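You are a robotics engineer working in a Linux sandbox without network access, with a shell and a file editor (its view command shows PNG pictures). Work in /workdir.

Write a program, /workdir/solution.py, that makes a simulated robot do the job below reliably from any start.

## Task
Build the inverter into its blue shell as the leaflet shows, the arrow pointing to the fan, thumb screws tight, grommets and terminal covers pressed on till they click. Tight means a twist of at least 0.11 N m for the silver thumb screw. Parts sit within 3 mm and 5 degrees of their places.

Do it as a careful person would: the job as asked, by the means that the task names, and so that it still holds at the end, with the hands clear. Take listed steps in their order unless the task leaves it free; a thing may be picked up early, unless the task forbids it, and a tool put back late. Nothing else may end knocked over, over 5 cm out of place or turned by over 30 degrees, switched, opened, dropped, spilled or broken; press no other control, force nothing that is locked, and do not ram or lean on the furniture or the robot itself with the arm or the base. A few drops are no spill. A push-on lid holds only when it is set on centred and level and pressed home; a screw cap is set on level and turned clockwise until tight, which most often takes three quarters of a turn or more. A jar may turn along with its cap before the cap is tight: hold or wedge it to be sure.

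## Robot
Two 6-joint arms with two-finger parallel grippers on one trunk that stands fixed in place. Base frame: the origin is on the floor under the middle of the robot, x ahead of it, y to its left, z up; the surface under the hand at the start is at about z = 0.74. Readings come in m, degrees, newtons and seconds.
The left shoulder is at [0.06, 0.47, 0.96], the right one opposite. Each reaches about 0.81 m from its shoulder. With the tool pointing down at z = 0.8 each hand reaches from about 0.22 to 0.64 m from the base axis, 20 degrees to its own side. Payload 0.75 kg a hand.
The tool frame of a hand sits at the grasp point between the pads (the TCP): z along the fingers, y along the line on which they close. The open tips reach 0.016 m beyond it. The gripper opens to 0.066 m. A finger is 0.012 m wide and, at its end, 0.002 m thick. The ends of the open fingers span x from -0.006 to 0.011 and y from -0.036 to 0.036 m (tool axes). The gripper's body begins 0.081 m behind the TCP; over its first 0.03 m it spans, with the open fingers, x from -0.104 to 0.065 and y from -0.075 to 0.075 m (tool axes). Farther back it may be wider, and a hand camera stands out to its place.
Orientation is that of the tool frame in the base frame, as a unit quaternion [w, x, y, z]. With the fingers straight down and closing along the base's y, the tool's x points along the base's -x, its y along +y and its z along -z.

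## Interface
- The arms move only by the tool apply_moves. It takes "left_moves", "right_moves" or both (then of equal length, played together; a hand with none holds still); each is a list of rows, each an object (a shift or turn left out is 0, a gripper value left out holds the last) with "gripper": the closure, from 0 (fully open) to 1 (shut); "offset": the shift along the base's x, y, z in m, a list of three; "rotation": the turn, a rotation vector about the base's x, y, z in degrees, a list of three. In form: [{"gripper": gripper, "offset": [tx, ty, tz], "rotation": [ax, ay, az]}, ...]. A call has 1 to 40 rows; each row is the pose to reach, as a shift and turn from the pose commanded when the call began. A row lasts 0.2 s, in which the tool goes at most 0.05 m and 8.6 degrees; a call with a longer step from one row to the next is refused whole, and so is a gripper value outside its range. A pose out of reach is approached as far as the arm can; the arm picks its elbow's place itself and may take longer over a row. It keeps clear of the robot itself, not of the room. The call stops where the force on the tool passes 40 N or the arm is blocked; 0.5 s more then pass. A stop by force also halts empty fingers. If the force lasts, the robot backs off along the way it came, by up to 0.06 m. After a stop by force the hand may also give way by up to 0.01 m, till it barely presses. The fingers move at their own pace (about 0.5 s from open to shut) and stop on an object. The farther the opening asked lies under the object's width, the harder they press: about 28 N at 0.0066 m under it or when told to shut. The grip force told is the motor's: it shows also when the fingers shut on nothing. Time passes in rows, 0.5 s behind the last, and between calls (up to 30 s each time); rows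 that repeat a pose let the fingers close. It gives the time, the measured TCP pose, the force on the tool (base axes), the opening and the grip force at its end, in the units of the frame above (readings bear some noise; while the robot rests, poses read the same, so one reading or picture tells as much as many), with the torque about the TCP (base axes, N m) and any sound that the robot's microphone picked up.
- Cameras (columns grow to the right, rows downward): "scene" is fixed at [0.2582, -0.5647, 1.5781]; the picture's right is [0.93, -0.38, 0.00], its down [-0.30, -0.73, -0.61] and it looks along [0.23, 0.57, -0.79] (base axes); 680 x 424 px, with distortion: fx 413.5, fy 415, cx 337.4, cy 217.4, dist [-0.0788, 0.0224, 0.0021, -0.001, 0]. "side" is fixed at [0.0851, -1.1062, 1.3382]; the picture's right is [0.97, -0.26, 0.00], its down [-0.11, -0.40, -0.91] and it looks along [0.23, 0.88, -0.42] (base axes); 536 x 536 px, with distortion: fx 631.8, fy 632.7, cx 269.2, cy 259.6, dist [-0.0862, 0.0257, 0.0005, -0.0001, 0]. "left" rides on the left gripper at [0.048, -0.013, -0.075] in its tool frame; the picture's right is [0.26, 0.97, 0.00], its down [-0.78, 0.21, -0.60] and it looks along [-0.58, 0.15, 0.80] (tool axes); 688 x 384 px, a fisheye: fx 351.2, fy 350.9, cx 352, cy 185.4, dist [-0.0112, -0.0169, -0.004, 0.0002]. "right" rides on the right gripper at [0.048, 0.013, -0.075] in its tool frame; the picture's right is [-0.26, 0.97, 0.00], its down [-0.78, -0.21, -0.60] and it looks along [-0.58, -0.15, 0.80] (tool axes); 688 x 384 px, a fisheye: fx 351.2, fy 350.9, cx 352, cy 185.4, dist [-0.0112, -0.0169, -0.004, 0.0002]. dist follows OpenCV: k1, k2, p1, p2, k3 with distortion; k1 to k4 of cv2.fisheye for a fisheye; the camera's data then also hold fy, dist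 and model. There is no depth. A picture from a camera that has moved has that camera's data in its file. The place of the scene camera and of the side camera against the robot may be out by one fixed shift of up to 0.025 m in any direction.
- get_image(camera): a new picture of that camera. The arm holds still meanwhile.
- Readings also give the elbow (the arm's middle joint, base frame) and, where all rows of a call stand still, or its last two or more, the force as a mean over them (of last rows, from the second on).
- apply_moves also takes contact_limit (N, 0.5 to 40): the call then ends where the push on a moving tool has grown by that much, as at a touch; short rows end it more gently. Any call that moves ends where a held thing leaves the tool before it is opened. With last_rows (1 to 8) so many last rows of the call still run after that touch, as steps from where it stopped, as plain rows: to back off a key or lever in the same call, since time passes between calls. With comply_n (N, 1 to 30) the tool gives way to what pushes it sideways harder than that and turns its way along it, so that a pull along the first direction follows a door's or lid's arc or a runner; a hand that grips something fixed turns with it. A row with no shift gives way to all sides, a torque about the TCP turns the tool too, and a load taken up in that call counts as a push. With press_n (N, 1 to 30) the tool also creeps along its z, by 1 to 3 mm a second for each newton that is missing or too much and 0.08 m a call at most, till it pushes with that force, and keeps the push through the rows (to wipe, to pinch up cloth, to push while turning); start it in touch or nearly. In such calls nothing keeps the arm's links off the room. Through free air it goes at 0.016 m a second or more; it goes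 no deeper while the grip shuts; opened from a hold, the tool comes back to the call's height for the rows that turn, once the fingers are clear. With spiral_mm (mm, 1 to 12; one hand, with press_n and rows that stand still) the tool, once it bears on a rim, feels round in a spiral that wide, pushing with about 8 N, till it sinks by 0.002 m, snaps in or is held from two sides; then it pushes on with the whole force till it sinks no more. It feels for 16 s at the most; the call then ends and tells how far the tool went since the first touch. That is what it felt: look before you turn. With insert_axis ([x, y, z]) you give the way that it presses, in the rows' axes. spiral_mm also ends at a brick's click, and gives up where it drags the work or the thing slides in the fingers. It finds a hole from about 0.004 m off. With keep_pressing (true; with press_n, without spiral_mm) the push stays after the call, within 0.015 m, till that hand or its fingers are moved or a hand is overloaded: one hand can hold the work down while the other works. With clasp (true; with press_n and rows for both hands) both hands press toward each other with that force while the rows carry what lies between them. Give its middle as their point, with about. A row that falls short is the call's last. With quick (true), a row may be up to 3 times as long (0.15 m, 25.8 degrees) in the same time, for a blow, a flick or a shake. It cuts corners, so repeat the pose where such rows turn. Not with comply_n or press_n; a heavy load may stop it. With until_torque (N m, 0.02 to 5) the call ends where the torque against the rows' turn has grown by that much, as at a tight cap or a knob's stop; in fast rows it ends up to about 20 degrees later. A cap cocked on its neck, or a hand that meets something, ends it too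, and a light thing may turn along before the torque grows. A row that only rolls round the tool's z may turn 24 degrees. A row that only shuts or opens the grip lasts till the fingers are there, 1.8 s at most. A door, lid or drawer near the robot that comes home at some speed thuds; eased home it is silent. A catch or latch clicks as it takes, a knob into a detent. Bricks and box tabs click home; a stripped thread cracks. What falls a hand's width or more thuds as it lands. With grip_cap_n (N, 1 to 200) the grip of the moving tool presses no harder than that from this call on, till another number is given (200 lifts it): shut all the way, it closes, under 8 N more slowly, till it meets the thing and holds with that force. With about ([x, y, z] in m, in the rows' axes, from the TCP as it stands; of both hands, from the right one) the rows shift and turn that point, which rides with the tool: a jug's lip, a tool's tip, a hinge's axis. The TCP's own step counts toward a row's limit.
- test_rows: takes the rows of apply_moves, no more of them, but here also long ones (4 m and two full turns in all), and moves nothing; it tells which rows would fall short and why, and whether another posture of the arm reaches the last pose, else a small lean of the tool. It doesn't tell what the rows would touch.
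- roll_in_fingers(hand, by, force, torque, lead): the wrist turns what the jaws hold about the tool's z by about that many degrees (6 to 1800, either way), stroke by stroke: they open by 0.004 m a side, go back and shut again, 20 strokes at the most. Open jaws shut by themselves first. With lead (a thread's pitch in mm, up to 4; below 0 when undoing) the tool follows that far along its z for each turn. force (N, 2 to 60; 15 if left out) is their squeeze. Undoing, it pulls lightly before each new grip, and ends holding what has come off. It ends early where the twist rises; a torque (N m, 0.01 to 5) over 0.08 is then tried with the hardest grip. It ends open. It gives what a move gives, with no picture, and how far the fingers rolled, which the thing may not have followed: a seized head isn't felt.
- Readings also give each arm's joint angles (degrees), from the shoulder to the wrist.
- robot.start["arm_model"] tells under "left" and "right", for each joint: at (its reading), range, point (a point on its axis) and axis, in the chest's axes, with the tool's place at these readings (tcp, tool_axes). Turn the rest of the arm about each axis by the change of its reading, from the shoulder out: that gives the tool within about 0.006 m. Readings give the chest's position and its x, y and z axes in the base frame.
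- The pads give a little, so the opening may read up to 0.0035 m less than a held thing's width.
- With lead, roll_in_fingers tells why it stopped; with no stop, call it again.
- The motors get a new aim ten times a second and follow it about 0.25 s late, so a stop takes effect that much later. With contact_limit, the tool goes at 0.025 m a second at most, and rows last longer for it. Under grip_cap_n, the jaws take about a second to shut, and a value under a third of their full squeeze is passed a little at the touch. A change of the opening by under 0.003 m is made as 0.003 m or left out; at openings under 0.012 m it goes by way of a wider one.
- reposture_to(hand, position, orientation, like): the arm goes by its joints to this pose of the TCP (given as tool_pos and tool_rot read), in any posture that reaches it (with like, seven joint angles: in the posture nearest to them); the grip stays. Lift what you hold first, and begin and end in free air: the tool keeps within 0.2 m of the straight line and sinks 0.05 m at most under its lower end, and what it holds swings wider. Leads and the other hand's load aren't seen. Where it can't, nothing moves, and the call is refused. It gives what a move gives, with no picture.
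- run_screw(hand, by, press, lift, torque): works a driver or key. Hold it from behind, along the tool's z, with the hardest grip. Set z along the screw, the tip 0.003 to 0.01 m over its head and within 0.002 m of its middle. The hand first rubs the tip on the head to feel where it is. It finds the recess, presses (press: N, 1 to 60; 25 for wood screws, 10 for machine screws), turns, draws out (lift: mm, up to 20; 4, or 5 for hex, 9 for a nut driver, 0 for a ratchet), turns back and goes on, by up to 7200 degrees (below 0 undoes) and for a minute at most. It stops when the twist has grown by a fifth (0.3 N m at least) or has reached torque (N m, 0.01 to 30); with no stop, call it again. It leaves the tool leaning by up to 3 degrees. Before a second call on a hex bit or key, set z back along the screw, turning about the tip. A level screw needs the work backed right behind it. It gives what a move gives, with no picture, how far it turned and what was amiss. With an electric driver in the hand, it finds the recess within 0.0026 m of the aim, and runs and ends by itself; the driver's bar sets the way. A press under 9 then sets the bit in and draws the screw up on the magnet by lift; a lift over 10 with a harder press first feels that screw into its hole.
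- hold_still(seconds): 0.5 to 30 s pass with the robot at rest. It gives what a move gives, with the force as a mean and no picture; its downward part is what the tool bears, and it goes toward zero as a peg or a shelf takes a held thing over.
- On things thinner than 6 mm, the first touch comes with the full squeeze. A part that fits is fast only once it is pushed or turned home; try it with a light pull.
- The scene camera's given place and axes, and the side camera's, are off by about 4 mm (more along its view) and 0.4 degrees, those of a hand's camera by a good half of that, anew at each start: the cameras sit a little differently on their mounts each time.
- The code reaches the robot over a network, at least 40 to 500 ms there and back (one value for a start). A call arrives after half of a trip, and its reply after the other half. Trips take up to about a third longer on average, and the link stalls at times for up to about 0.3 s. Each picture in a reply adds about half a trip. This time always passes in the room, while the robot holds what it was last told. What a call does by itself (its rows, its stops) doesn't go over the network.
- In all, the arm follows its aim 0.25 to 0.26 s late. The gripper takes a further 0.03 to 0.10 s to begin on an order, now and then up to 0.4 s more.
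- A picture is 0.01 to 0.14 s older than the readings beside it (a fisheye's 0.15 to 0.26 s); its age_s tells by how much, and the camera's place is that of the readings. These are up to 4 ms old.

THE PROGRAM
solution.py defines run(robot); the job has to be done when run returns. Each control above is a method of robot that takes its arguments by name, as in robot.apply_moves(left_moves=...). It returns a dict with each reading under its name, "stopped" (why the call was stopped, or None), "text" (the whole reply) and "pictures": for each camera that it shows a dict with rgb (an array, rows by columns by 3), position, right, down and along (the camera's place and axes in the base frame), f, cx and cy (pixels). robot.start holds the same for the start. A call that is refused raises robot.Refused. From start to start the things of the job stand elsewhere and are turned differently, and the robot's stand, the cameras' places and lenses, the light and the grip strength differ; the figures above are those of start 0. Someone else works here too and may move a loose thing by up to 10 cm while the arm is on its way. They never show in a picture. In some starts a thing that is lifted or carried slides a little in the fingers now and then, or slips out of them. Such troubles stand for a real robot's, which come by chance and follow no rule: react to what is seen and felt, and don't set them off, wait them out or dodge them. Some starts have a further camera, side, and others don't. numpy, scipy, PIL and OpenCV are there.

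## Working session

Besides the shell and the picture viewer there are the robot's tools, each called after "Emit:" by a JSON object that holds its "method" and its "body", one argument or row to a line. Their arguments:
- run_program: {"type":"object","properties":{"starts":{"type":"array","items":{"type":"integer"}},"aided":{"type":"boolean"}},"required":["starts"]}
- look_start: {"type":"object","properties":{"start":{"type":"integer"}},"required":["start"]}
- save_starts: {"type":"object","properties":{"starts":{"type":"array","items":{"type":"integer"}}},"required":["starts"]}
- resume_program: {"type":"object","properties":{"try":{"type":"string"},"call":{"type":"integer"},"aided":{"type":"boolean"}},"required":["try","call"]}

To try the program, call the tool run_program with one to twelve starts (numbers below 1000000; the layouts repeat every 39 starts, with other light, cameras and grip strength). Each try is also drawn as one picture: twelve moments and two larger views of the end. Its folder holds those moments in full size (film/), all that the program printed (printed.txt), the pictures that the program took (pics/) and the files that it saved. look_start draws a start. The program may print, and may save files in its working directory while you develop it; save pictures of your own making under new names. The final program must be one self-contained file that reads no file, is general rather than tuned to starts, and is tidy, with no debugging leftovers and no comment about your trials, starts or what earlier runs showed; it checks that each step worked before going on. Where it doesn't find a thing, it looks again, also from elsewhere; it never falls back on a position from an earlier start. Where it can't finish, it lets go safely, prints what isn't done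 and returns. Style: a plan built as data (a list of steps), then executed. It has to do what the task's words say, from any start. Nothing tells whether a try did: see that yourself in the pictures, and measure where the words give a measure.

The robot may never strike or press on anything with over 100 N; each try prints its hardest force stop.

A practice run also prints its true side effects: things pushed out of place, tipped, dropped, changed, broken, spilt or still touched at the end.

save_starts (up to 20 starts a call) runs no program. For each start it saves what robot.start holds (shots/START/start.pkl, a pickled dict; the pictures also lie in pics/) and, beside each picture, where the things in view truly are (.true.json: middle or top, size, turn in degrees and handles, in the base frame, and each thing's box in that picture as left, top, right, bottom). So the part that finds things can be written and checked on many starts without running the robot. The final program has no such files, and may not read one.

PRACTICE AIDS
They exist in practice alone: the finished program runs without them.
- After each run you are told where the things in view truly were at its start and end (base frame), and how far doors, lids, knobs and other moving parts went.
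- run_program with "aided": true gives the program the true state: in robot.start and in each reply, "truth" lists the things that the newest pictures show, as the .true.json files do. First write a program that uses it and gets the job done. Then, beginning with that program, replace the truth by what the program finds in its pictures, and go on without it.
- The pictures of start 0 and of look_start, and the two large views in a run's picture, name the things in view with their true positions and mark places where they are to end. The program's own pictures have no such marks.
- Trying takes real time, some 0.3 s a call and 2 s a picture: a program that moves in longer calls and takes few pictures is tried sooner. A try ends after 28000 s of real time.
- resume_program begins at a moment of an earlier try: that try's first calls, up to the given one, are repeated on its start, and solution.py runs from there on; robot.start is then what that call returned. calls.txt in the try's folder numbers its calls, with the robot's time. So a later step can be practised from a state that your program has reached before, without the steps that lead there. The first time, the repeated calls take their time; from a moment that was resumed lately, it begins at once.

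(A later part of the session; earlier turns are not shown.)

Emit:
{"method": "run_program", "body": {
  "starts": [3,7,12,14,21,25,29,33,37],
  "aided": true
}}

```text
start 3: the program ran to its end; ended at 4601 s after 2325 calls; force stops 2, the hardest at 40 N; side effects: cs upper is still touched; cs cover black is still touched; picture: runs/040_start3/film.png
truly, at the start (base frame, m): blue lower shell middle [0.501, 0.026, 0.769], turned 30.0 degrees; pale green insulating liner middle [0.475, 0.295, 0.758], turned -90.0 degrees; tested circuit board middle [0.325, 0.265, 0.764], turned -176.0 degrees; pink thermal pad middle [0.559, 0.298, 0.758], turned -78.0 degrees; blue finned upper shell middle [0.356, -0.426, 0.761], turned 63.0 degrees; black fan end middle [0.52, -0.199, 0.771], turned 180.0 degrees; black outlet end middle [0.52, -0.27, 0.77], turned 0.0 degrees; black rubber grommet middle [0.323, -0.156, 0.749], turned -159.0 degrees; silver thumb screw middle [0.588, 0.191, 0.747], turned -175.0 degrees; black rubber grommet middle [0.6, 0.237, 0.749], turned -117.0 degrees; silver thumb screw middle [0.328, -0.22, 0.747], turned 125.0 degrees; black rubber grommet middle [0.397, -0.202, 0.749], turned -3.0 degrees; silver thumb screw middle [0.604, -0.15, 0.747], turned 39.0 degrees; black rubber grommet middle [0.516, 0.181, 0.749], turned -179.0 degrees; silver thumb screw middle [0.364, -0.127, 0.747], turned 143.0 degrees; black terminal cover middle [0.67, -0.285, 0.749], turned 90.0 degrees
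truly, at the end (base frame, m): blue lower shell middle [0.431, -0.034, 0.77], turned 104.0 degrees; pale green insulating liner middle [0.432, -0.035, 0.745], turned 104.0 degrees; tested circuit board middle [0.432, -0.035, 0.771], turned -166.0 degrees; pink thermal pad middle [0.415, -0.059, 0.797], turned 104.0 degrees; blue finned upper shell middle [0.431, -0.034, 0.791], turned -76.0 degrees; black fan end middle [0.46, -0.148, 0.772], turned 14.0 degrees; black outlet end middle [0.517, -0.218, 0.755], turned -61.0 degrees; black rubber grommet middle [0.507, -0.088, 0.751], turned -63.0 degrees; silver thumb screw middle [0.444, 0.073, 0.803], turned 46.0 degrees; black rubber grommet middle [0.355, 0.019, 0.75], turned 143.0 degrees; silver thumb screw middle [0.419, -0.141, 0.803], turned 36.0 degrees; black rubber grommet middle [0.333, -0.028, 0.749], turned -84.0 degrees; silver thumb screw middle [0.492, -0.124, 0.803], turned -2.0 degrees; black rubber grommet middle [0.389, -0.117, 0.751], turned -61.0 degrees; silver thumb screw middle [0.371, 0.055, 0.803], turned -159.0 degrees; black terminal cover middle [0.437, -0.167, 0.787], turned 6.0 degrees
FAILED grommet enough
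FAILED outlet end enough
self.side + "_moves": rows}, **options))
              ~~~~~~~~~~~~~~~~~~~~~~^^^^^^^^^^^^^^^^^^^^^^^^^^^^^^^^^^^^^^^^^^^
  File "solution.py", line 2974, in call
    if CALLS['t']>LIMIT: raise SystemError('time limit')
                         ^^^^^^^^^^^^^^^^^^^^^^^^^^^^^^^
SystemError: time limit

start 7: the program ran to its end; ended at 2583 s after 1365 calls; force stops 0; side effects: none; picture: runs/040_start7/film.png
truly, at the start (base frame, m): blue lower shell middle [0.456, -0.053, 0.769], turned -83.0 degrees; pale green insulating liner middle [0.425, 0.245, 0.758], turned -90.0 degrees; tested circuit board middle [0.293, 0.294, 0.764], turned 2.0 degrees; pink thermal pad middle [0.532, 0.248, 0.744], turned -91.0 degrees; blue finned upper shell middle [0.304, -0.389, 0.761], turned 107.0 degrees; black fan end middle [0.47, -0.248, 0.771], turned -180.0 degrees; black outlet end middle [0.47, -0.32, 0.77], turned 0.0 degrees; black rubber grommet middle [0.22, 0.19, 0.749], turned -162.0 degrees; silver thumb screw middle [0.259, 0.145, 0.747], turned -16.0 degrees; black rubber grommet middle [0.317, -0.08, 0.749], turned 16.0 degrees; silver thumb screw middle [0.389, 0.1, 0.747], turned 158.0 degrees; black rubber grommet middle [0.238, -0.039, 0.749], turned -23.0 degrees; silver thumb screw middle [0.389, -0.235, 0.747], turned -43.0 degrees; black rubber grommet middle [0.203, 0.047, 0.749], turned 111.0 degrees; silver thumb screw middle [0.229, -0.202, 0.747], turned -112.0 degrees; black terminal cover middle [0.644, -0.22, 0.749], turned 87.0 degrees
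truly, at the end (base frame, m): blue lower shell middle [0.392, -0.049, 0.769], turned 100.0 degrees; pale green insulating liner middle [0.391, -0.049, 0.745], turned -80.0 degrees; tested circuit board middle [0.392, -0.049, 0.771], turned -170.0 degrees; pink thermal pad middle [0.371, -0.073, 0.797], turned 99.0 degrees; blue finned upper shell middle [0.392, -0.05, 0.791], turned 100.0 degrees; black fan end middle [0.412, -0.165, 0.771], turned 10.0 degrees; black outlet end middle [0.373, 0.055, 0.77], turned -170.0 degrees; black rubber grommet middle [0.32, 0.009, 0.75], turned 37.0 degrees; silver thumb screw middle [0.411, 0.057, 0.803], turned -28.0 degrees; black rubber grommet middle [0.44, 0.03, 0.75], turned -93.0 degrees; silver thumb screw middle [0.267, 0.167, 0.747], turned -180.0 degrees; black rubber grommet middle [0.464, -0.108, 0.751], turned 173.0 degrees; silver thumb screw middle [0.373, -0.155, 0.803], turned -119.0 degrees; black rubber grommet middle [0.344, -0.129, 0.75], turned -62.0 degrees; silver thumb screw middle [0.229, -0.202, 0.747], turned -112.0 degrees; black terminal cover middle [0.388, -0.182, 0.786], turned 1.0 degrees
FAILED thumb screw enough

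start 12: the program ran to its end; ended at 3707 s after 1793 calls; force stops 2, the hardest at 40 N; side effects: none; picture: runs/040_start12/film.png
truly, at the start (base frame, m): blue lower shell middle [0.41, -0.03, 0.769], turned -90.0 degrees; pale green insulating liner middle [0.425, 0.245, 0.758], turned -90.0 degrees; tested circuit board middle [0.27, 0.278, 0.764], turned 16.0 degrees; pink thermal pad middle [0.496, 0.244, 0.752], turned -94.0 degrees; blue finned upper shell middle [0.28, -0.358, 0.761], turned 101.0 degrees; black fan end middle [0.47, -0.249, 0.771], turned 180.0 degrees; black outlet end middle [0.47, -0.32, 0.77], turned 0.0 degrees; black rubber grommet middle [0.577, -0.033, 0.749], turned 151.0 degrees; silver thumb screw middle [0.484, 0.118, 0.747], turned -162.0 degrees; black rubber grommet middle [0.389, -0.237, 0.749], turned -135.0 degrees; silver thumb screw middle [0.281, 0.123, 0.747], turned -76.0 degrees; black rubber grommet middle [0.521, 0.015, 0.749], turned 97.0 degrees; silver thumb screw middle [0.364, -0.186, 0.747], turned 161.0 degrees; black rubber grommet middle [0.29, -0.044, 0.749], turned 158.0 degrees; silver thumb screw middle [0.521, 0.077, 0.747], turned 161.0 degrees; black terminal cover middle [0.654, -0.255, 0.749], turned -30.0 degrees
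truly, at the end (base frame, m): blue lower shell middle [0.376, -0.083, 0.769], turned 96.0 degrees; pale green insulating liner middle [0.375, -0.082, 0.745], turned -84.0 degrees; tested circuit board middle [0.376, -0.083, 0.771], turned -175.0 degrees; pink thermal pad middle [0.358, -0.099, 0.797], turned -88.0 degrees; blue finned upper shell middle [0.376, -0.083, 0.791], turned 96.0 degrees; black fan end middle [0.387, -0.2, 0.771], turned 6.0 degrees; black outlet end middle [0.366, 0.022, 0.77], turned -174.0 degrees; black rubber grommet middle [0.322, -0.159, 0.75], turned 112.0 degrees; silver thumb screw middle [0.349, -0.187, 0.803], turned -108.0 degrees; black rubber grommet middle [0.43, -0.007, 0.75], turned 141.0 degrees; silver thumb screw middle [0.329, 0.014, 0.803], turned -15.0 degrees; black rubber grommet middle [0.444, -0.147, 0.75], turned -8.0 degrees; silver thumb screw middle [0.404, 0.021, 0.803], turned -123.0 degrees; black rubber grommet middle [0.309, -0.019, 0.75], turned -12.0 degrees; silver thumb screw middle [0.423, -0.18, 0.803], turned 43.0 degrees; black terminal cover middle [0.362, -0.215, 0.786], turned -167.0 degrees

start 14: the program ran to its end; ended at 3502 s after 1587 calls; force stops 0; side effects: none; picture: runs/040_start14/film.png
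truly, at the start (base frame, m): blue lower shell middle [0.488, -0.052, 0.769], turned -85.0 degrees; pale green insulating liner middle [0.475, 0.245, 0.758], turned -90.0 degrees; tested circuit board middle [0.337, 0.293, 0.764], turned -153.0 degrees; pink thermal pad middle [0.572, 0.245, 0.753], turned -91.0 degrees; blue finned upper shell middle [0.387, -0.463, 0.761], turned -1.0 degrees; black fan end middle [0.52, -0.249, 0.771], turned 180.0 degrees; black outlet end middle [0.52, -0.32, 0.77], turned 0.0 degrees; black rubber grommet middle [0.336, 0.019, 0.749], turned -108.0 degrees; silver thumb screw middle [0.379, -0.07, 0.747], turned -101.0 degrees; black rubber grommet middle [0.54, 0.119, 0.749], turned -104.0 degrees; silver thumb screw middle [0.631, -0.214, 0.747], turned -42.0 degrees; black rubber grommet middle [0.37, -0.034, 0.749], turned -92.0 degrees; silver thumb screw middle [0.267, -0.174, 0.747], turned 129.0 degrees; black rubber grommet middle [0.43, -0.227, 0.749], turned 25.0 degrees; silver thumb screw middle [0.617, 0.018, 0.747], turned -64.0 degrees; black terminal cover middle [0.385, -0.324, 0.749], turned -108.0 degrees
truly, at the end (base frame, m): blue lower shell middle [0.421, -0.049, 0.769], turned 100.0 degrees; pale green insulating liner middle [0.421, -0.05, 0.745], turned -81.0 degrees; tested circuit board middle [0.421, -0.05, 0.771], turned -170.0 degrees; pink thermal pad middle [0.401, -0.07, 0.797], turned -82.0 degrees; blue finned upper shell middle [0.421, -0.05, 0.791], turned -80.0 degrees; black fan end middle [0.441, -0.165, 0.771], turned 10.0 degrees; black outlet end middle [0.404, 0.055, 0.77], turned -170.0 degrees; black rubber grommet middle [0.35, 0.01, 0.75], turned -100.0 degrees; silver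 thumb screw middle [0.474, 0.245, 0.749], turned 94.0 degrees; black rubber grommet middle [0.373, -0.128, 0.75], turned -35.0 degrees; silver thumb screw middle [0.475, -0.143, 0.803], turned -101.0 degrees; black rubber grommet middle [0.47, 0.03, 0.75], turned 173.0 degrees; silver thumb screw middle [0.401, -0.155, 0.803], turned -140.0 degrees; black rubber grommet middle [0.493, -0.108, 0.75], turned -62.0 degrees; silver thumb screw middle [0.617, 0.018, 0.747], turned -64.0 degrees; black terminal cover middle [0.417, -0.182, 0.786], turned 10.0 degrees
FAILED thumb screw enough

start 21: the program ran to its end; ended at 4470 s after 2053 calls; force stops 1, the hardest at 40 N; side effects: none; picture: runs/040_start21/film.png
truly, at the start (base frame, m): blue lower shell middle [0.44, 0.165, 0.769], turned -78.0 degrees; pale green insulating liner middle [0.425, 0.395, 0.758], turned -90.0 degrees; tested circuit board middle [0.323, 0.475, 0.764], turned -3.0 degrees; pink thermal pad middle [0.509, 0.398, 0.758], turned -93.0 degrees; blue finned upper shell middle [0.303, -0.192, 0.761], turned -86.0 degrees; black fan end middle [0.47, -0.099, 0.771], turned 180.0 degrees; black outlet end middle [0.47, -0.17, 0.77], turned 0.0 degrees; black rubber grommet middle [0.215, 0.339, 0.749], turned -62.0 degrees; silver thumb screw middle [0.226, 0.386, 0.747], turned -79.0 degrees; black rubber grommet middle [0.273, 0.34, 0.749], turned -134.0 degrees; silver thumb screw middle [0.583, 0.186, 0.747], turned 176.0 degrees; black rubber grommet middle [0.308, 0.166, 0.749], turned 38.0 degrees; silver thumb screw middle [0.593, 0.075, 0.747], turned 55.0 degrees; black rubber grommet middle [0.219, -0.043, 0.749], turned 17.0 degrees; silver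 thumb screw middle [0.288, 0.066, 0.747], turned 141.0 degrees; black terminal cover middle [0.554, -0.186, 0.749], turned -118.0 degrees
truly, at the end (base frame, m): blue lower shell middle [0.479, 0.108, 0.769], turned 16.0 degrees; pale green insulating liner middle [0.48, 0.108, 0.745], turned 16.0 degrees; tested circuit board middle [0.479, 0.108, 0.771], turned 106.0 degrees; pink thermal pad middle [0.451, 0.114, 0.796], turned 16.0 degrees; blue finned upper shell middle [0.48, 0.108, 0.791], turned -164.0 degrees; black fan end middle [0.367, 0.076, 0.771], turned -74.0 degrees; black outlet end middle [0.581, 0.137, 0.77], turned 106.0 degrees; black rubber grommet middle [0.53, 0.186, 0.751], turned -140.0 degrees; silver thumb screw middle [0.566, 0.172, 0.803], turned -160.0 degrees; black rubber grommet middle [0.395, 0.147, 0.75], turned -29.0 degrees; silver thumb screw middle [0.372, 0.116, 0.803], turned 98.0 degrees; black rubber grommet middle [0.564, 0.069, 0.75], turned 61.0 degrees; silver thumb screw middle [0.393, 0.044, 0.803], turned -69.0 degrees; black rubber grommet middle [0.429, 0.03, 0.75], turned -73.0 degrees; silver thumb screw middle [0.587, 0.1, 0.803], turned -16.0 degrees; black terminal cover middle [0.554, -0.186, 0.749], turned -118.0 degrees
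FAILED red cover enough
FAILED black cover enough

start 25: the program ran to its end; ended at 3068 s after 1619 calls; force stops 1, the hardest at 42 N; side effects: none; picture: runs/040_start25/film.png
truly, at the start (base frame, m): blue lower shell middle [0.48, 0.137, 0.769], turned -88.0 degrees; pale green insulating liner middle [0.525, 0.395, 0.758], turned -90.0 degrees; tested circuit board middle [0.398, 0.417, 0.764], turned 12.0 degrees; pink thermal pad middle [0.61, 0.395, 0.758], turned -90.0 degrees; blue finned upper shell middle [0.379, -0.227, 0.761], turned -104.0 degrees; black fan end middle [0.57, -0.099, 0.771], turned 180.0 degrees; black outlet end middle [0.57, -0.17, 0.77], turned 0.0 degrees; black rubber grommet middle [0.36, -0.064, 0.749], turned -123.0 degrees; silver thumb screw middle [0.317, 0.214, 0.747], turned -73.0 degrees; black rubber grommet middle [0.319, 0.054, 0.749], turned 71.0 degrees; silver thumb screw middle [0.399, -0.029, 0.747], turned -129.0 degrees; black rubber grommet middle [0.583, 0.256, 0.749], turned 16.0 degrees; silver thumb screw middle [0.428, 0.296, 0.747], turned 140.0 degrees; black rubber grommet middle [0.652, 0.082, 0.749], turned -112.0 degrees; silver thumb screw middle [0.33, 0.174, 0.747], turned -154.0 degrees; black terminal cover middle [0.537, -0.26, 0.749], turned -56.0 degrees
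truly, at the end (base frame, m): blue lower shell middle [0.497, 0.164, 0.769], turned 33.0 degrees; pale green insulating liner middle [0.497, 0.165, 0.745], turned 34.0 degrees; tested circuit board middle [0.497, 0.165, 0.771], turned 123.0 degrees; pink thermal pad middle [0.462, 0.175, 0.797], turned -145.0 degrees; blue finned upper shell middle [0.496, 0.164, 0.791], turned -147.0 degrees; black fan end middle [0.399, 0.1, 0.771], turned -57.0 degrees; black outlet end middle [0.585, 0.223, 0.77], turned 123.0 degrees; black rubber grommet middle [0.472, 0.075, 0.75], turned 105.0 degrees; silver thumb screw middle [0.433, 0.078, 0.803], turned 119.0 degrees; black rubber grommet middle [0.589, 0.152, 0.751], turned 106.0 degrees; silver thumb screw middle [0.602, 0.189, 0.803], turned 143.0 degrees; black rubber grommet middle [0.405, 0.177, 0.75], turned -72.0 degrees; silver thumb screw middle [0.392, 0.14, 0.803], turned 158.0 degrees; black rubber grommet middle [0.522, 0.254, 0.75], turned -76.0 degrees; silver thumb screw middle [0.561, 0.251, 0.803], turned 50.0 degrees; black terminal cover middle [0.374, 0.116, 0.786], turned 123.0 degrees

start 29: the program ran to its end; ended at 4603 s after 2275 calls; force stops 6, the hardest at 41 N; side effects: none; picture: runs/040_start29/film.png
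truly, at the start (base frame, m): blue lower shell middle [0.513, 0.099, 0.769], turned 171.0 degrees; pale green insulating liner middle [0.525, 0.395, 0.758], turned -90.0 degrees; tested circuit board middle [0.412, 0.441, 0.764], turned 4.0 degrees; pink thermal pad middle [0.62, 0.395, 0.753], turned -90.0 degrees; blue finned upper shell middle [0.404, -0.159, 0.761], turned -87.0 degrees; black fan end middle [0.57, -0.099, 0.771], turned 180.0 degrees; black outlet end middle [0.57, -0.17, 0.77], turned 0.0 degrees; black rubber grommet middle [0.322, 0.416, 0.749], turned -144.0 degrees; silver thumb screw middle [0.523, 0.259, 0.747], turned 179.0 degrees; black rubber grommet middle [0.366, 0.296, 0.749], turned -121.0 degrees; silver thumb screw middle [0.446, 0.249, 0.747], turned -107.0 degrees; black rubber grommet middle [0.324, 0.184, 0.749], turned 60.0 degrees; silver thumb screw middle [0.408, 0.214, 0.747], turned -174.0 degrees; black rubber grommet middle [0.59, 0.292, 0.749], turned 157.0 degrees; silver thumb screw middle [0.491, -0.168, 0.747], turned 46.0 degrees; black terminal cover middle [0.352, -0.338, 0.749], turned 84.0 degrees
truly, at the end (base frame, m): blue lower shell middle [0.525, 0.176, 0.769], turned 32.0 degrees; pale green insulating liner middle [0.526, 0.176, 0.745], turned -148.0 degrees; tested circuit board middle [0.526, 0.176, 0.771], turned 122.0 degrees; pink thermal pad middle [0.62, 0.395, 0.753], turned -90.0 degrees; blue finned upper shell middle [0.404, -0.159, 0.761], turned -87.0 degrees; black fan end middle [0.426, 0.114, 0.771], turned -58.0 degrees; black outlet end middle [0.561, -0.13, 0.755], turned -79.0 degrees; black rubber grommet middle [0.434, 0.191, 0.75], turned 159.0 degrees; silver thumb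 screw middle [0.322, -0.023, 0.747], turned -90.0 degrees; black rubber grommet middle [0.552, 0.265, 0.75], turned -88.0 degrees; silver thumb screw middle [0.361, 0.103, 0.755], turned -122.0 degrees; black rubber grommet middle [0.617, 0.161, 0.75], turned 49.0 degrees; silver thumb screw middle [0.36, 0.069, 0.755], turned -27.0 degrees; black rubber grommet middle [0.498, 0.088, 0.749], turned -139.0 degrees; silver thumb screw middle [0.322, 0.015, 0.747], turned -91.0 degrees; black terminal cover middle [0.352, -0.338, 0.749], turned 84.0 degrees
FAILED thermal pad enough
FAILED outlet end enough
self.side + "_moves": rows}, **options))
              ~~~~~~~~~~~~~~~~~~~~~~^^^^^^^^^^^^^^^^^^^^^^^^^^^^^^^^^^^^^^^^^^^
  File "solution.py", line 2974, in call
    if CALLS['t']>LIMIT: raise SystemError('time limit')
                         ^^^^^^^^^^^^^^^^^^^^^^^^^^^^^^^
SystemError: time limit

start 33: the program ran to its end; ended at 4046 s after 2126 calls; force stops 0; side effects: none; picture: runs/040_start33/film.png
truly, at the start (base frame, m): blue lower shell middle [0.458, 0.066, 0.769], turned 176.0 degrees; pale green insulating liner middle [0.425, 0.345, 0.758], turned -90.0 degrees; tested circuit board middle [0.274, 0.311, 0.764], turned -163.0 degrees; pink thermal pad middle [0.499, 0.343, 0.752], turned -89.0 degrees; blue finned upper shell middle [0.307, -0.214, 0.761], turned 61.0 degrees; black fan end middle [0.47, -0.149, 0.771], turned 180.0 degrees; black outlet end middle [0.47, -0.22, 0.77], turned 0.0 degrees; black rubber grommet middle [0.411, 0.456, 0.749], turned 172.0 degrees; silver thumb screw middle [0.306, 0.057, 0.747], turned 114.0 degrees; black rubber grommet middle [0.41, -0.063, 0.749], turned 55.0 degrees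; silver thumb screw middle [0.34, 0.176, 0.747], turned -6.0 degrees; black rubber grommet middle [0.304, 0.112, 0.749], turned 97.0 degrees; silver thumb screw middle [0.463, -0.045, 0.747], turned 110.0 degrees; black rubber grommet middle [0.572, 0.252, 0.749], turned -99.0 degrees; silver thumb screw middle [0.485, -0.355, 0.747], turned -111.0 degrees; black terminal cover middle [0.635, -0.314, 0.749], turned 13.0 degrees
truly, at the end (base frame, m): blue lower shell middle [0.416, 0.002, 0.769], turned 2.0 degrees; pale green insulating liner middle [0.417, 0.002, 0.745], turned 2.0 degrees; tested circuit board middle [0.416, 0.002, 0.771], turned 92.0 degrees; pink thermal pad middle [0.393, 0.031, 0.797], turned 2.0 degrees; blue finned upper shell middle [0.416, 0.002, 0.791], turned 2.0 degrees; black fan end middle [0.299, -0.003, 0.771], turned -88.0 degrees; black outlet end middle [0.521, 0.007, 0.77], turned 92.0 degrees; black rubber grommet middle [0.343, 0.06, 0.75], turned -7.0 degrees; silver thumb screw middle [0.515, 0.044, 0.803], turned 14.0 degrees; black rubber grommet middle [0.348, -0.062, 0.75], turned 46.0 degrees; silver thumb screw middle [0.313, 0.035, 0.803], turned 37.0 degrees; black rubber grommet middle [0.488, -0.056, 0.75], turned -77.0 degrees; silver thumb screw middle [0.316, -0.04, 0.803], turned 49.0 degrees; black rubber grommet middle [0.483, 0.066, 0.75], turned 81.0 degrees; silver thumb screw middle [0.518, -0.031, 0.803], turned -88.0 degrees; black terminal cover middle [0.635, -0.314, 0.749], turned 13.0 degrees
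FAILED red cover enough
FAILED black cover enough

start 37: the program ran to its end; ended at 4523 s after 2354 calls; force stops 2, the hardest at 40 N; side effects: none; picture: runs/040_start37/film.png
truly, at the start (base frame, m): blue lower shell middle [0.543, 0.157, 0.769], turned 74.0 degrees; pale green insulating liner middle [0.525, 0.445, 0.758], turned -90.0 degrees; tested circuit board middle [0.412, 0.499, 0.764], turned -1.0 degrees; pink thermal pad middle [0.637, 0.444, 0.743], turned -88.0 degrees; blue finned upper shell middle [0.368, -0.205, 0.761], turned 106.0 degrees; black fan end middle [0.57, -0.049, 0.771], turned 180.0 degrees; black outlet end middle [0.57, -0.12, 0.77], turned 0.0 degrees; black rubber grommet middle [0.628, 0.321, 0.749], turned 78.0 degrees; silver thumb screw middle [0.349, -0.009, 0.747], turned -57.0 degrees; black rubber grommet middle [0.421, 0.324, 0.749], turned -76.0 degrees; silver thumb screw middle [0.402, 0.362, 0.747], turned 25.0 degrees; black rubber grommet middle [0.557, 0.329, 0.749], turned 129.0 degrees; silver thumb screw middle [0.478, -0.179, 0.747], turned -35.0 degrees; black rubber grommet middle [0.47, 0.328, 0.749], turned -159.0 degrees; silver thumb screw middle [0.339, 0.246, 0.747], turned 68.0 degrees; black terminal cover middle [0.562, -0.242, 0.749], turned 117.0 degrees
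truly, at the end (base frame, m): blue lower shell middle [0.467, 0.077, 0.769], turned -101.0 degrees; pale green insulating liner middle [0.468, 0.077, 0.745], turned -101.0 degrees; tested circuit board middle [0.467, 0.076, 0.771], turned -11.0 degrees; pink thermal pad middle [0.485, 0.094, 0.796], turned -101.0 degrees; blue finned upper shell middle [0.462, 0.042, 0.791], turned -101.0 degrees; black fan end middle [0.49, 0.192, 0.771], turned 169.0 degrees; black outlet end middle [0.57, -0.12, 0.77], turned 0.0 degrees; black rubber grommet middle [0.394, 0.02, 0.75], turned -58.0 degrees; silver thumb screw middle [0.442, -0.119, 0.747], turned 28.0 degrees; black rubber grommet middle [0.514, -0.003, 0.75], turned -178.0 degrees; silver thumb screw middle [0.433, 0.267, 0.747], turned -151.0 degrees; black rubber grommet middle [0.421, 0.157, 0.75], turned -149.0 degrees; silver thumb screw middle [0.478, -0.179, 0.747], turned -35.0 degrees; black rubber grommet middle [0.541, 0.134, 0.75], turned 95.0 degrees; silver thumb screw middle [0.339, 0.246, 0.747], turned 68.0 degrees; black terminal cover middle [0.363, -0.118, 0.75], turned -120.0 degrees
FAILED outlet end enough
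FAILED upper shell enough
FAILED thumb screw enough
FAILED red cover enough
FAILED black cover enough
```

```bash
cd /workdir && cat sc.sh && cat > tb.sh <<'EOF'
#!/bin/bash
# tb.sh RUN : troubles per start
for d in /workdir/runs/$1_start*; do echo "## $(basename $d) $(grep STEP $d/log.txt | awk '{printf "%s:%s ", substr($2,1,3), $NF}')"
grep -nE "TROUBLE|FAILED" $d/log.txt | sed -E "s/ +TROUBLE \(['\"](the |there is )?/ /; s/['\"],\) @ / @/; s/(play|steer|glide|carry_out|run|__enter__|<module>)( < |$)//g; s/ < /</g" | cut -c1-${W:-105} | awk '{k=$0; sub(/^[0-9]+:/,"",k); if(k==p){printf " +%s",substr($0,1,index($0,":")-1)}else{printf "\n%s",$0}; p=k} END{print ""}' | grep .; done
EOF
chmod +x tb.sh; ./tb.sh 040
```

```text
#!/bin/bash
# sc.sh RUN_startS from to : terse log
awk -v p="$2" -v q="$3" '$0~p{f=1} f&&q!=""&&$0~q{print;exit} f' runs/$1/log.txt | grep -v "^ o\|^ s \|CHECKP\|plan$\|  match\|  fit\|  search\|inspect\|  -> \| seek " | sed -E 's/ +/ /g; s/\[ /[/g; s/\. / /g; s/\.\]/]/g; s/ c=[0-9]+ cpu=[0-9]+//; s/== t=/@/; s/ q \[.*//; s/ < (carry_out|run|<module>).*//; s/: the force on the tool.*one//; s/; the commanded pose is now the measured one//; s/\.0 t/ t/g; s/ gap [0-9.]+//; s/ w [0-9.]+$//; s/the thumb screw//; s/-0 /0 /g; s/TRUEOFF/TO/' | cut -c1-${W:-170} | grep -v "${X:-^$}" | head -${4:-200}
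## 040_start12 gro:853 lin:914 cir:1150 the:1240 fan:1307 out:1729 upp:1894 thu:3536 red:3618 bla:3697 
210: grommet is not where it was @sight<close_in<pick<shift_part<fetch<
504: lower shell is not where it was @sight<slide<stand_case<
506: right hand was stopped in row 4 (right hand): the force on the tool passed its limit at 40 N (the re
509: right hand was stopped in row 5 (right hand): the force on the tool passed its limit at 40 N (the re
553: thumb screw lies otherwise than it seemed @close_in<pick<shift_part<set_aside<set_aside<stand_case
560: thumb screw is not where it was @sight<close_in<pick<shift_part<set_aside<stand_case
829: right hand was stopped in row 2 (right hand): the held thing left the tool; the commanded pose is no
931: left hand was stopped in row 7 (left hand): the held thing left the tool; the commanded pose is now 
1071: left hand was stopped in row 9 (left hand): the held thing left the tool; the commanded pose is now
1081: left hand was stopped in row 8 (left hand): the held thing left the tool; the commanded pose is now
1085: fingers did not shut on the thumb screw @take_head<tighten<_run_code
1093: left hand was stopped in row 6 (left hand): the held thing left the tool; the commanded pose is now
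## 040_start14 gro:962 lin:1037 cir:1105 the:1214 fan:1288 out:1453 upp:1589 thu:3018 red:3238 bla:3492 
586: right hand was stopped in row 9 (right hand): the held thing left the tool; the commanded pose is no
590: fingers did not shut on the thumb screw @take_head<tighten<_run_code
748: fingers did not shut on the thumb screw as they should @close_in<pick<shift_part<fetch<
756: thumb screw is not where it was @sight<close_in<pick<shift_part<fetch<
804: thumb screw is nowhere to be seen @find_lost<_run_code<_run_module_as_main +856 +904
905:FAILED thumb screw enough
## 040_start21 gro:811 lin:867 cir:1166 the:1216 fan:1286 out:1562 upp:1837 thu:3645 red:4446 bla:4446 
269: grommet has not clicked @press_home<_run_code<_run_module_as_main
551: upper shell does not sit right @check_fit<true_lid<_run_code<_run_module_as_main
781: left hand was stopped in row 5 (left hand): the held thing left the tool; the commanded pose is now 
876: right hand was stopped in row 9 (right hand): the held thing left the tool; the commanded pose is no
880: fingers did not shut on the thumb screw @take_head<tighten<_run_code
997: left hand was stopped in row 20 (left hand): the held thing left the tool; the commanded pose is now
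1023: no way to bring the red cover @fetch<_run_code<_run_module_as_main +1037
1183: right hand was stopped in row 3 (right hand): the force on the tool passed its limit at 40 N (the r
1192: red cover is not where it was @sight<poke<press_home<
1257: right hand was kept back by the robot's own limits @spy<push<press<push_on<
1260: left hand was kept back by the robot's own limits @draw_back<steadied<__exit__<push_on<
1267:FAILED red cover enough
1274: no way to bring the black cover @fetch<_run_code<_run_module_as_main
1290:FAILED black cover enough
## 040_start25 gro:610 lin:662 cir:758 the:793 fan:864 out:1027 upp:1162 thu:2424 red:2526 bla:3058 
546: right hand was stopped in row 10 (right hand): the held thing left the tool; the commanded pose is n
878: right hand was stopped in row 3 (right hand): the force on the tool passed its limit at 42 N (the re
883: lower shell lies otherwise than it seemed @close_in<steadied<poke<press_home<
892: black cover is not where it was @sight<poke<press_home< +960
983: right hand cannot hold the case @steadied<push_on<_run_code<_run_module_as_main
## 040_start29 gro:926 lin:979 cir:1064 the:2822 fan:2911 out:4551 
170: left hand was stopped in row 13 (left hand): the force on the tool passed its limit at 40 N (the rea
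174: left hand was stopped in row 8 (left hand): the force on the tool passed its limit at 40 N (the read
199: left hand was stopped in row 7 (left hand): the force on the tool passed its limit at 40 N (the read
203: left hand was stopped in row 13 (left hand): the force on the tool passed its limit at 40 N (the rea
206: a place is out of the left arm's reach @reach<line<enter<work_in<insert<put_down<put_back
227: left hand was stopped in row 6 (left hand): the arm was blocked; the commanded pose is now the measu
231: left hand was stopped in row 6 (left hand): the force on the tool passed its limit at 40 N (the read
287: left hand was stopped in row 3 (left hand): the force on the tool passed its limit at 41 N (the read
417: no way to bring the thermal pad @fetch<_run_code<_run_module_as_main +589 +604 +659
676: lower shell lies otherwise than it seemed @close_in<slide<stand_case<
853: no way to bring the thermal pad @fetch<_run_code<_run_module_as_main
854:FAILED thermal pad enough
939: outlet end does not go in @work_in<insert<set_in<_run_code<_run_module_as_main
1102: outlet end is nowhere to be seen @put_down<put_back<clear_away<
1159: no way to bring the outlet end @fetch<_run_code<_run_module_as_main +1200 +1214 +1381 +1548
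1549:FAILED outlet end enough
## 040_start3 gro:1468 lin:1624 cir:1749 the:1830 fan:1897 out:2734 upp:2989 thu:4435 red:4520 
160: right hand was stopped in row 4 (right hand): the force on the tool passed its limit at 40 N (the re
212: grommet is not where it was @sight<poke<press_home<
354: grommet is nowhere to be seen @find_lost<_run_code<_run_module_as_main
520: grommet is not where it was @sight<close_in<pick<shift_part<set_aside<<genexpr><fetch +539 +558 +577
578:FAILED grommet enough
662: grommet is not where it was @sight<close_in<pick<shift_part<set_aside<set_aside<stand_case
800: a place is out of the right arm's reach @reach<rub<rub<sink<work_in<insert<set_in<
875: outlet end does not go in @work_in<insert<set_in<_run_code<_run_module_as_main
1020: outlet end is not where it was @sight<close_in<pick<fetch< +1077 +1093 +1134
1135:FAILED outlet end enough
1495: left hand was stopped in row 8 (left hand): the held thing left the tool; the commanded pose is now
1616: right hand was stopped in row 8 (right hand): the force on the tool passed its limit at 40 N (the r
## 040_start33 gro:822 lin:890 cir:974 the:1061 fan:1129 out:1185 upp:1282 thu:2790 red:3637 bla:4046 
612: fingers did not shut on the thumb screw @take_head<tighten<_run_code
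620: right hand was stopped in row 11 (right hand): the held thing left the tool; the commanded pose is n
808: left hand was stopped in row 12 (left hand): the held thing left the tool; the commanded pose is now
823: no way to bring the red cover @fetch<_run_code<_run_module_as_main +837 +851 +1020 +1055 +1150
1151:FAILED red cover enough
1156: no way to bring the black cover @fetch<_run_code<_run_module_as_main +1180 +1194 +1238 +1253 +1323
1324:FAILED black cover enough
## 040_start37 gro:618 lin:666 cir:899 the:1011 fan:1078 out:1929 upp:2698 thu:3223 red:3555 bla:4522 
503: no way to bring the outlet end @fetch<_run_code<_run_module_as_main +690
703: left hand was kept back by the robot's own limits @grip<slide<stand_case<
710: lower shell is not where it was @sight<close_in<slide<stand_case<
738: lower shell is not where it was @sight<slide<stand_case<
758: a place is out of the left arm's reach @reach<line<slide<stand_case<
759:FAILED outlet end enough
786: upper shell is not where it was @sight<close_in<pick<fetch<
837: a place is out of the right arm's reach @reach<line<enter<work_in<insert<set_in<
946: a place is out of the right arm's reach @reach<line<sink<work_in<insert<set_in<
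950: right hand was stopped in row 4 (right hand): the force on the tool passed its limit at 40 N (the re +953
977: upper shell is not where it was @sight<close_in<pick<fetch<
1034: upper shell lies otherwise than it seemed @close_in<pick<fetch<
1041: upper shell is not where it was @sight<close_in<pick<fetch<
1042:FAILED upper shell enough
1072: hole for the thumb screw is not to be seen @aim<work_in<stand_screw< +1105
1136: thumb screw meets nothing where it should @touch_down<stand_screw<_run_code +1167
1200: hole for the thumb screw is not to be seen @aim<work_in<stand_screw< +1233
1234:FAILED thumb screw enough
1265: right hand cannot hold the case @steadied<push_on<_run_code<_run_module_as_main +1289 +1313 +1337 +1361 +1385
1386:FAILED red cover enough
1433: right hand cannot hold the case @steadied<push_on<_run_code<_run_module_as_main +1464 +1495 +1526
1732: no way to bring the black cover @fetch<_run_code<_run_module_as_main
1847: thumb screw does not go in @work_in<insert<put_down<shift_part<set_aside<stand_case<
1848:FAILED black cover enough
## 040_start7 gro:718 lin:779 cir:872 the:1011 fan:1065 out:1168 upp:1324 thu:2239 red:2475 bla:2573 
344: thermal pad lies otherwise than it seemed @close_in<pick<shift_part<fetch<
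464: right hand was stopped in row 5 (right hand): the held thing left the tool; the commanded pose is no
544: thumb screw is not in its hole @tighten<_run_code<_run_module_as_main
710: left hand was stopped in row 6 (left hand): the held thing left the tool; the commanded pose is now 
716: left hand was stopped in row 2 (left hand): the held thing left the tool; the commanded pose is now 
724: left hand was stopped in row 10 (left hand): the held thing left the tool; the commanded pose is now
728: fingers did not shut on the thumb screw @take_head<tighten<_run_code +734 +740 +746
747:FAILED thumb screw enough
778: no place to look from @look_at<inspect<find<seek<put_down<shift_part<set_aside<stand_case
```

```bash
cd /workdir && cat > ln.sh <<'EOF'
#!/bin/bash
# ln.sh RUN_startS from to : terse log by line numbers
sed -n "$2,$3p" runs/$1/log.txt | grep -v "${V:-^ o\|^ s \|CHECKP\|plan$\|  match\|  fit\|  search}" | sed -E 's/ +/ /g; s/\[ /[/g; s/\. / /g; s/\.\]/]/g; s/ c=[0-9]+ cpu=[0-9]+//; s/== t=/@/; s/ < (carry_out|run|<module>).*//; s/: the force on the tool.*one//; s/; the commanded pose is now the measured one//; s/\.0 t/ t/g; s/the thumb screw//; s/-0 /0 /g; s/TRUEOFF/TO/' | cut -c1-${W:-170} | grep -v "${X:-^$}"
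EOF
chmod +x ln.sh; W=210 ./ln.sh 040_start7 668 747; echo; W=210 ./ln.sh 040_start14 555 612
```

```text
 entered 0.0087 [0.6 -0.6 7.8 0.8 1.5 -1.4] F [2.6 -2.3 -1 ] gap 13.2
 sunk True [-0.2 -0.5 3.9 -0.5 0.4 -0.3] F [-3.4 1.3 -2.7] gap 13.2
 head [0.1 -0.3 4.1] TO[-0.3 -1 5.6] y14 t0
 wind 280 0.030 0.070 gap 13.5 F [1.9 -2.3 0.5]
 head [0.2 -0.1 3.7] TO[-0.1 0 4.6] y3 t0
 wind 280 0.060 0.060 gap 13.2 F [2.7 -2.8 0.3]
 head [0.3 0 3.3] TO[-0.1 0 4.6] y-7 t0
 wind 280 0.070 0.000 gap 13.2 F [0.6 1.1 -0.5]
 head [0.3 0.1 2.9] TO[-0.1 0 3.6] y-11 t0
 wind 279 0.090 0.040 gap 13.2 F [4.2 -5.6 2.4]
 head [0.3 0.2 2.4] TO[0.2 0.9 3.6] y-12 t0
 wind 280 0.000 0.040 gap 13.5 F [-5.4 7.4 -0.9]
 head [0.4 0.3 2 ] TO[-0.1 0 2.6] y-19 t0
 wind 280 -0.010 -0.050 gap 13.5 F [2.2 -2.8 -0.5]
 head [0.4 0.3 1.6] TO[0.2 0.9 2.6] y-31 t0
 wind 280 0.060 0.060 gap 13.2 F [4.4 -4.2 1 ]
 head [0.4 0.4 1.1] TO[-0.5 -0.8 1.6] y-40 t0
 wind 280 -0.030 0.080 gap 13.5 F [-5.2 5.8 -0.4]
 head [0.5 0.4 0.7] TO[-0.1 0 1.6] y-13 t0
 !! 2028.0 stopped in row 6 (left hand): the held thing left the tool
 TROUBLE ('the left hand was stopped in row 6 (left hand): the held thing left the tool',) @ play < wind < tighten
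 wind 280 0.125 0.125 gap 0.0 F [1.8 -2.9 1.7]
 head [0.6 0.3 0.2] TO[-0.2 0.6 1.6] y-12 t0
 !! 2046.8 stopped in row 2 (left hand): the held thing left the tool
 TROUBLE ('the left hand was stopped in row 2 (left hand): the held thing left the tool',) @ play < relax < wind < tighten
 head [0.6 -0.1 -0.3] TO[-0.2 0.6 1.6] y-31 t0
 !! 2094.3 stopped in row 10 (left hand): the held thing left the tool
 TROUBLE ('the left hand was stopped in row 10 (left hand): the held thing left the tool',) @ play < wind < tighten
 wind 279 0.130 0.125 gap 0.0 F [1.5 -2.2 0.7]
 TROUBLE ('the fingers did not shut on ',) @ take_head < tighten
 TROUBLE ('the fingers did not shut on ',) @ take_head < tighten
 TROUBLE ('the fingers did not shut on ',) @ take_head < tighten
 TROUBLE ('the fingers did not shut on ',) @ take_head < tighten
FAILED thumb screw enough

 head [0 0.2 3.7] TO[-0.1 0.2 4.6] y25 t0
 wind 280 0.060 0.080 gap 13.4 F [0.3 -0.4 0.3]
 head [-0.1 0.3 3.3] TO[-0.1 0.2 4.6] y19 t0
 wind 279 0.070 0.040 gap 13.4 F [-0.4 -0.8 -0.2]
 head [-0.1 0.3 2.9] TO[-0.1 0.2 3.6] y10 t0
 wind 280 -0.030 0.060 gap 13.4 F [3.8 2.5 0 ]
 head [-0.1 0.3 2.5] TO[-0.5 -0.6 3.6] y0 t0
 wind 279 0.020 0.040 gap 13.2 F [3.7 3.3 0.8]
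 head [-0.1 0.3 2.1] TO[-0.5 -0.6 2.6] y-5 t0
 wind 280 0.110 0.010 gap 13.2 F [1.5 0.1 1.1]
 head [0.1 0.1 1.6] TO[-0.5 -0.6 1.6] y-6 t0
 wind 279 -0.030 0.090 gap 13.4 F [-0.5 -0.5 0.4]
 head [0.1 0.1 1.2] TO[0.6 0.2 1.6] y-13 t0
 wind 279 0.000 0.010 gap 13.2 F [-6.2 -5.1 0.3]
 head [0.3 0.1 0.7] TO[0.6 0.2 1.6] y-37 t0
 !! 1871.7 stopped in row 9 (right hand): the held thing left the tool
 TROUBLE ('the right hand was stopped in row 9 (right hand): the held thing left the tool',) @ play < wind < tighten
 wind 280 0.125 0.125 gap 0.0 F [-2.2 -1.5 -1.1]
 TROUBLE ('the fingers did not shut on ',) @ take_head < tighten
 head [0 0.1 0.3] TO[-0.3 0.4 1.6] y-45 t0
 wind 279 0.130 0.110 gap 12.2 F [6.2 6.3 0.6]
 head [0 0.5 -0.4] TO[0.2 -0.6 1.6] y32 t0
 wind 100 0.120 0.130 gap 13.2 F [-5.3 -4.3 -1.2]
 head [0.1 0.7 -0.3] TO[0.2 -0.6 1.6] y31 t0
 !! 1983.1 fingers rolled: 12.0 | strokes: 2 | stopped: the twist at the wrist rose to the torque asked for
 bears True
@1993 take scr2[626 -222 748] y-132 t90 right tilt 55 w 14.8 q [37.8 65.3 46.3 -42.9 62 94 ]
```

```bash
cd /workdir; for d in runs/040_start*; do echo "# $d"; awk '/bring scr.*seat/{if(s)print s; s=""} /^  wind/{s=s sprintf(" %s%d,%d", ($2<200?"s":""), $3*100,$4*100); if($6<12.8)s=s "(g" $6 ")"} /left the tool/&&/!!/{s=s " OUT"} /fingers rolled/{sub(/.*fingers rolled: /,""); split($0,a," "); s=s " R" a[1] "/" a[4] (index($0,"rose to")?"T":"f")} /did not shut on the thumb screw.,/{s=s " MISS"} END{print s}' $d/log.txt; done | cut -c1-260
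```

```text
# runs/040_start12
 4,0 2,6 2,6 7,2 6,-4 -3,3 9,1 5,17 s7,12 R0.0/2T
 3,4 1,4 3,4 -2,4 6,5 6,10 4,4 6,8 OUT 6,11 10,18(g12.6) R0.0/2T
 -3,2 2,3 0,0 -1,4 -2,0 -2,5 7,6 6,10 OUT 12,12(g0.0) R119.0/6T
 3,-1 1,2 4,7 3,4 5,1 3,6 5,4 1,9 OUT 3,12(g0.0) OUT 8,12(g0.0) MISS OUT 12,12(g0.0) s16,6 R15.0/2T
# runs/040_start14
 8,10 s-1,9 6,8 7,4 -3,6 2,4 11,1 -3,9 0,1 OUT 12,12(g0.0) MISS 13,11(g12.2) s12,13 R12.0/2T
 4,0 1,-1 4,1 0,-2 5,6 7,5 7,2 0,6 9,5 11,11 R27.0/2T
# runs/040_start21
 5,2 3,-1 3,-1 1,7 3,1 -1,7 -4,5 9,12 s5,13 R45.0/2T
 8,2 10,2 5,-2 0,6 -1,-3 -1,4 9,0 2,12 OUT 12,12(g0.0) R7.0/2T
 2,-1 5,2 -2,3 -1,-4 4,9 2,2 -2,4 -2,11 13,2 OUT 11,12(g0.0) MISS 6,10(g11.5) 13,12 R0.0/2T
 0,0 3,5 3,5 5,9 3,2 2,3 4,4 3,2 10,14 s5,12 R86.0/5f OUT 12,12(g0.0) s10,11 R11.0/2T
# runs/040_start25
 -4,3 3,-2 2,1 0,2 4,4 -1,4 4,3 2,-1 5,11 OUT 12,12(g0.0) R8.0/2T
 3,6 2,1 -4,2 2,2 7,6 6,0 1,4 3,7 5,5 4,14 s8,11 R0.0/2T
 2,5 2,6 6,8 4,4 4,3 5,3 6,6 3,13 6,14 R5.0/2T
 5,6 3,1 0,2 -2,5 1,2 5,0 7,3 5,2 12,10 s8,13 R0.0/2T
# runs/040_start29

# runs/040_start3
 7,3 8,2 9,6 3,6 4,-4 4,7 5,0 5,8 11,8 s10,12 R0.0/2T
 0,3 5,-1 9,6 5,-1 7,7 2,1 4,5 6,14 s4,10 R20.0/2T
 1,5 3,2 3,7 2,-2 3,3 9,0 11,3 4,7 OUT 4,12(g0.0) 2,13 6,15 R0.0/2T
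 3,-1 -3,5 1,1 5,2 -4,2 2,1 4,3 7,-2 12,5 1,12 9,15 R113.0/6f 12,12(g0.0) s16,12 R15.0/2T
# runs/040_start33
 4,5 5,1 8,0 2,-2 6,3 -1,2 5,-2 4,5 14,12 R5.0/2T
 6,-2 5,0 3,3 -2,2 5,2 2,0 1,-2 10,11 s14,12 R25.0/1f 17,22 MISS OUT 6,12(g0.0) s14,7 R19.0/2T
 6,11 -2,1 11,9 s2,4 5,8 -5,1 6,0 0,1 10,16 s14,11 R5.0/2T
 8,5 4,3 0,-1 1,5 7,5 7,1 5,8 4,14 s9,12 R120.0/2f OUT 12,12(g0.0) s6,13 R12.0/2T
# runs/040_start37

# runs/040_start7
 OUT
 -2,2 6,5 4,-1 -1,1 8,2 4,-1 3,-2 0,10 10,5 14,8 R20.0/2T
 3,7 6,6 7,0 9,4 0,4 -1,-5 6,6 -3,8 OUT 12,12(g0.0) OUT OUT 13,12(g0.0) MISS MISS MISS MISS
```

```bash
cd /workdir && grep -h "fingers rolled" runs/0[0-3]*/log.txt runs/0[0-3]*/printed.txt 2>/dev/null | cut -c1-200 | head -30; sed -n 704,736p runs/040_start7/log.txt | grep "^ o\|^ s " | cut -c1-150; cat see.py | head -30
```

```text
   !! 363.8 fingers rolled: 0.0 | strokes: 0 | stopped: the jaws are shut, and hold nothing
   !! 366.9 fingers rolled: 0.0 | strokes: 0 | stopped: the jaws are shut, and hold nothing
   !! 369.9 fingers rolled: 0.0 | strokes: 0 | stopped: the jaws are shut, and hold nothing
   !! 372.9 fingers rolled: 0.0 | strokes: 0 | stopped: the jaws are shut, and hold nothing
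   !! 522.9 fingers rolled: 381.0 | strokes: 4
   !! 564.5 stopped: the force on the tool changed by as much as was asked; the commanded pose is now the measured one | fingers rolled: 0.0 | strokes: 0
   !! 628.2 fingers rolled: 100.0 | strokes: 2 | stopped: the grip shut on nothing
   !! 631.0 fingers rolled: 0.0 | strokes: 0 | stopped: the jaws are shut, and hold nothing
   !! 1433.0 fingers rolled: 16.0 | strokes: 2 | stopped: the twist at the wrist rose to the torque asked for
   !! 1450.4 fingers rolled: 24.0 | strokes: 2 | stopped: the twist at the wrist rose to the torque asked for
   !! 1470.3 fingers rolled: 120.0 | strokes: 2
 o249 l low:0.89/1.4 strip:0.97/1.5 stand:0.60/1.3 scr2:0.70/1.4 | scr1:0.22(51) gro0:0.24(51)
 s n=4 left=1.12 [-0.4 -0.1 -0.7 -1.   0.8  0.2]
 o250 l low:0.73/4.5 stand:0.83/0.2 scr2:0.68/9.6 | 
 s n=3 left=1.00 [-0.4  0.5 -0.3  0.2 -0.3  0.7]
 o251 r low:0.94/0.9 strip:1.00/0.8 fan:0.85/0.9 red:1.00/0.8 scr2:0.95/1.0 gro2:0.77/1.0 gro3:0.93/1.1 | gro0:0.44(45)
 o252 l scr2:0.85/1.1 low:0.91/0.9 strip:0.99/0.3 stand:0.75/0.9 scr1:0.68/0.5 gro0:0.71/1.0 | 
 o253 l scr2:0.77/0.5 low:0.93/0.5 strip:0.99/0.6 stand:0.73/0.6 scr1:0.68/0.5 gro0:0.83/0.5 | 
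 o254 l low:0.89/0.1 strip:0.99/0.2 stand:0.75/0.4 scr1:0.71/0.2 scr2:0.88/0.2 gro0:0.79/0.3 | 
 s n=6 left=2.50 [-0.9 -0.3 -1.5 -0.6  0.5 -0.3]
 o255 l stand:0.83/1.0 | low:0.00(32) scr2:0.15(60)
 s n=6 left=5.72 [ 2.9  1.8 -1.3  0.8  0.8 -0.1]
 o256 r low:0.56/18.2 strip:1.00/0.5 red:1.00/0.4 | rack:0.30(53) fan:0.00(22) scr2:0.00(28) gro0:0.00(68) gro1:0.00(77) gro2:0.00(68)
 o257 l strip:0.99/0.5 stand:0.73/0.3 scr1:0.61/0.5 | scr2:0.00(60) low:0.21(130) gro0:0.00(70)
 o258 l strip:0.98/1.1 stand:0.76/1.1 scr1:0.58/1.1 | scr2:0.00(60) low:0.17(124)
 o259 l strip:0.99/0.8 stand:0.75/0.8 scr1:0.69/0.7 | low:0.22(123) scr2:0.00(60) gro0:0.00(63)
 s n=4 left=0.84 [ 0.4 -0.1 -0.1 -0.5  0.6  0. ]
 o260 r low:0.61/0.5 strip:1.00/0.6 | fan:0.00(23) scr2:0.00(60) gro0:0.00(44) gro2:0.00(44) gro3:0.00(70)
 o261 l strip:0.99/0.7 stand:0.75/0.4 scr1:0.64/0.6 | scr2:0.00(60) low:0.21(130) gro0:0.00(64)
"""see.py RUN n n n ... [z=scale] [c=x0,y0,x1,y1] [b] -> v/see.png"""
from dev import *
a=sys.argv[2:]; opt=dict(x.split('=') for x in a if '=' in x); z=float(opt.get('z',1)); ims=[]; run=sys.argv[1]
for x in a:
    if ':' in x: run,x=x.split(':')
    if not x.isdigit(): continue
    v=ob(run,int(x)); im=drawn(v,z,'b' in a)
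    if 'c' in opt: x0,y0,x1,y1=[int(float(c)*z) for c in opt['c'].split(',')]; im=np.ascontiguousarray(im[y0:y1,x0:x1])
    cv2.putText(im,f'{v.n} {v.note[:24]}',(4,14),0,.45,(255,255,255),1); ims.append(im)
k=max(1,min(len(ims),1500//ims[0].shape[1])); ims+=[ims[0]*0]*(-len(ims)%k); cv2.imwrite('v/see.png',np.vstack([np.hstack(ims[i:i+k]) for i in range(0,len(ims),k)]))
```

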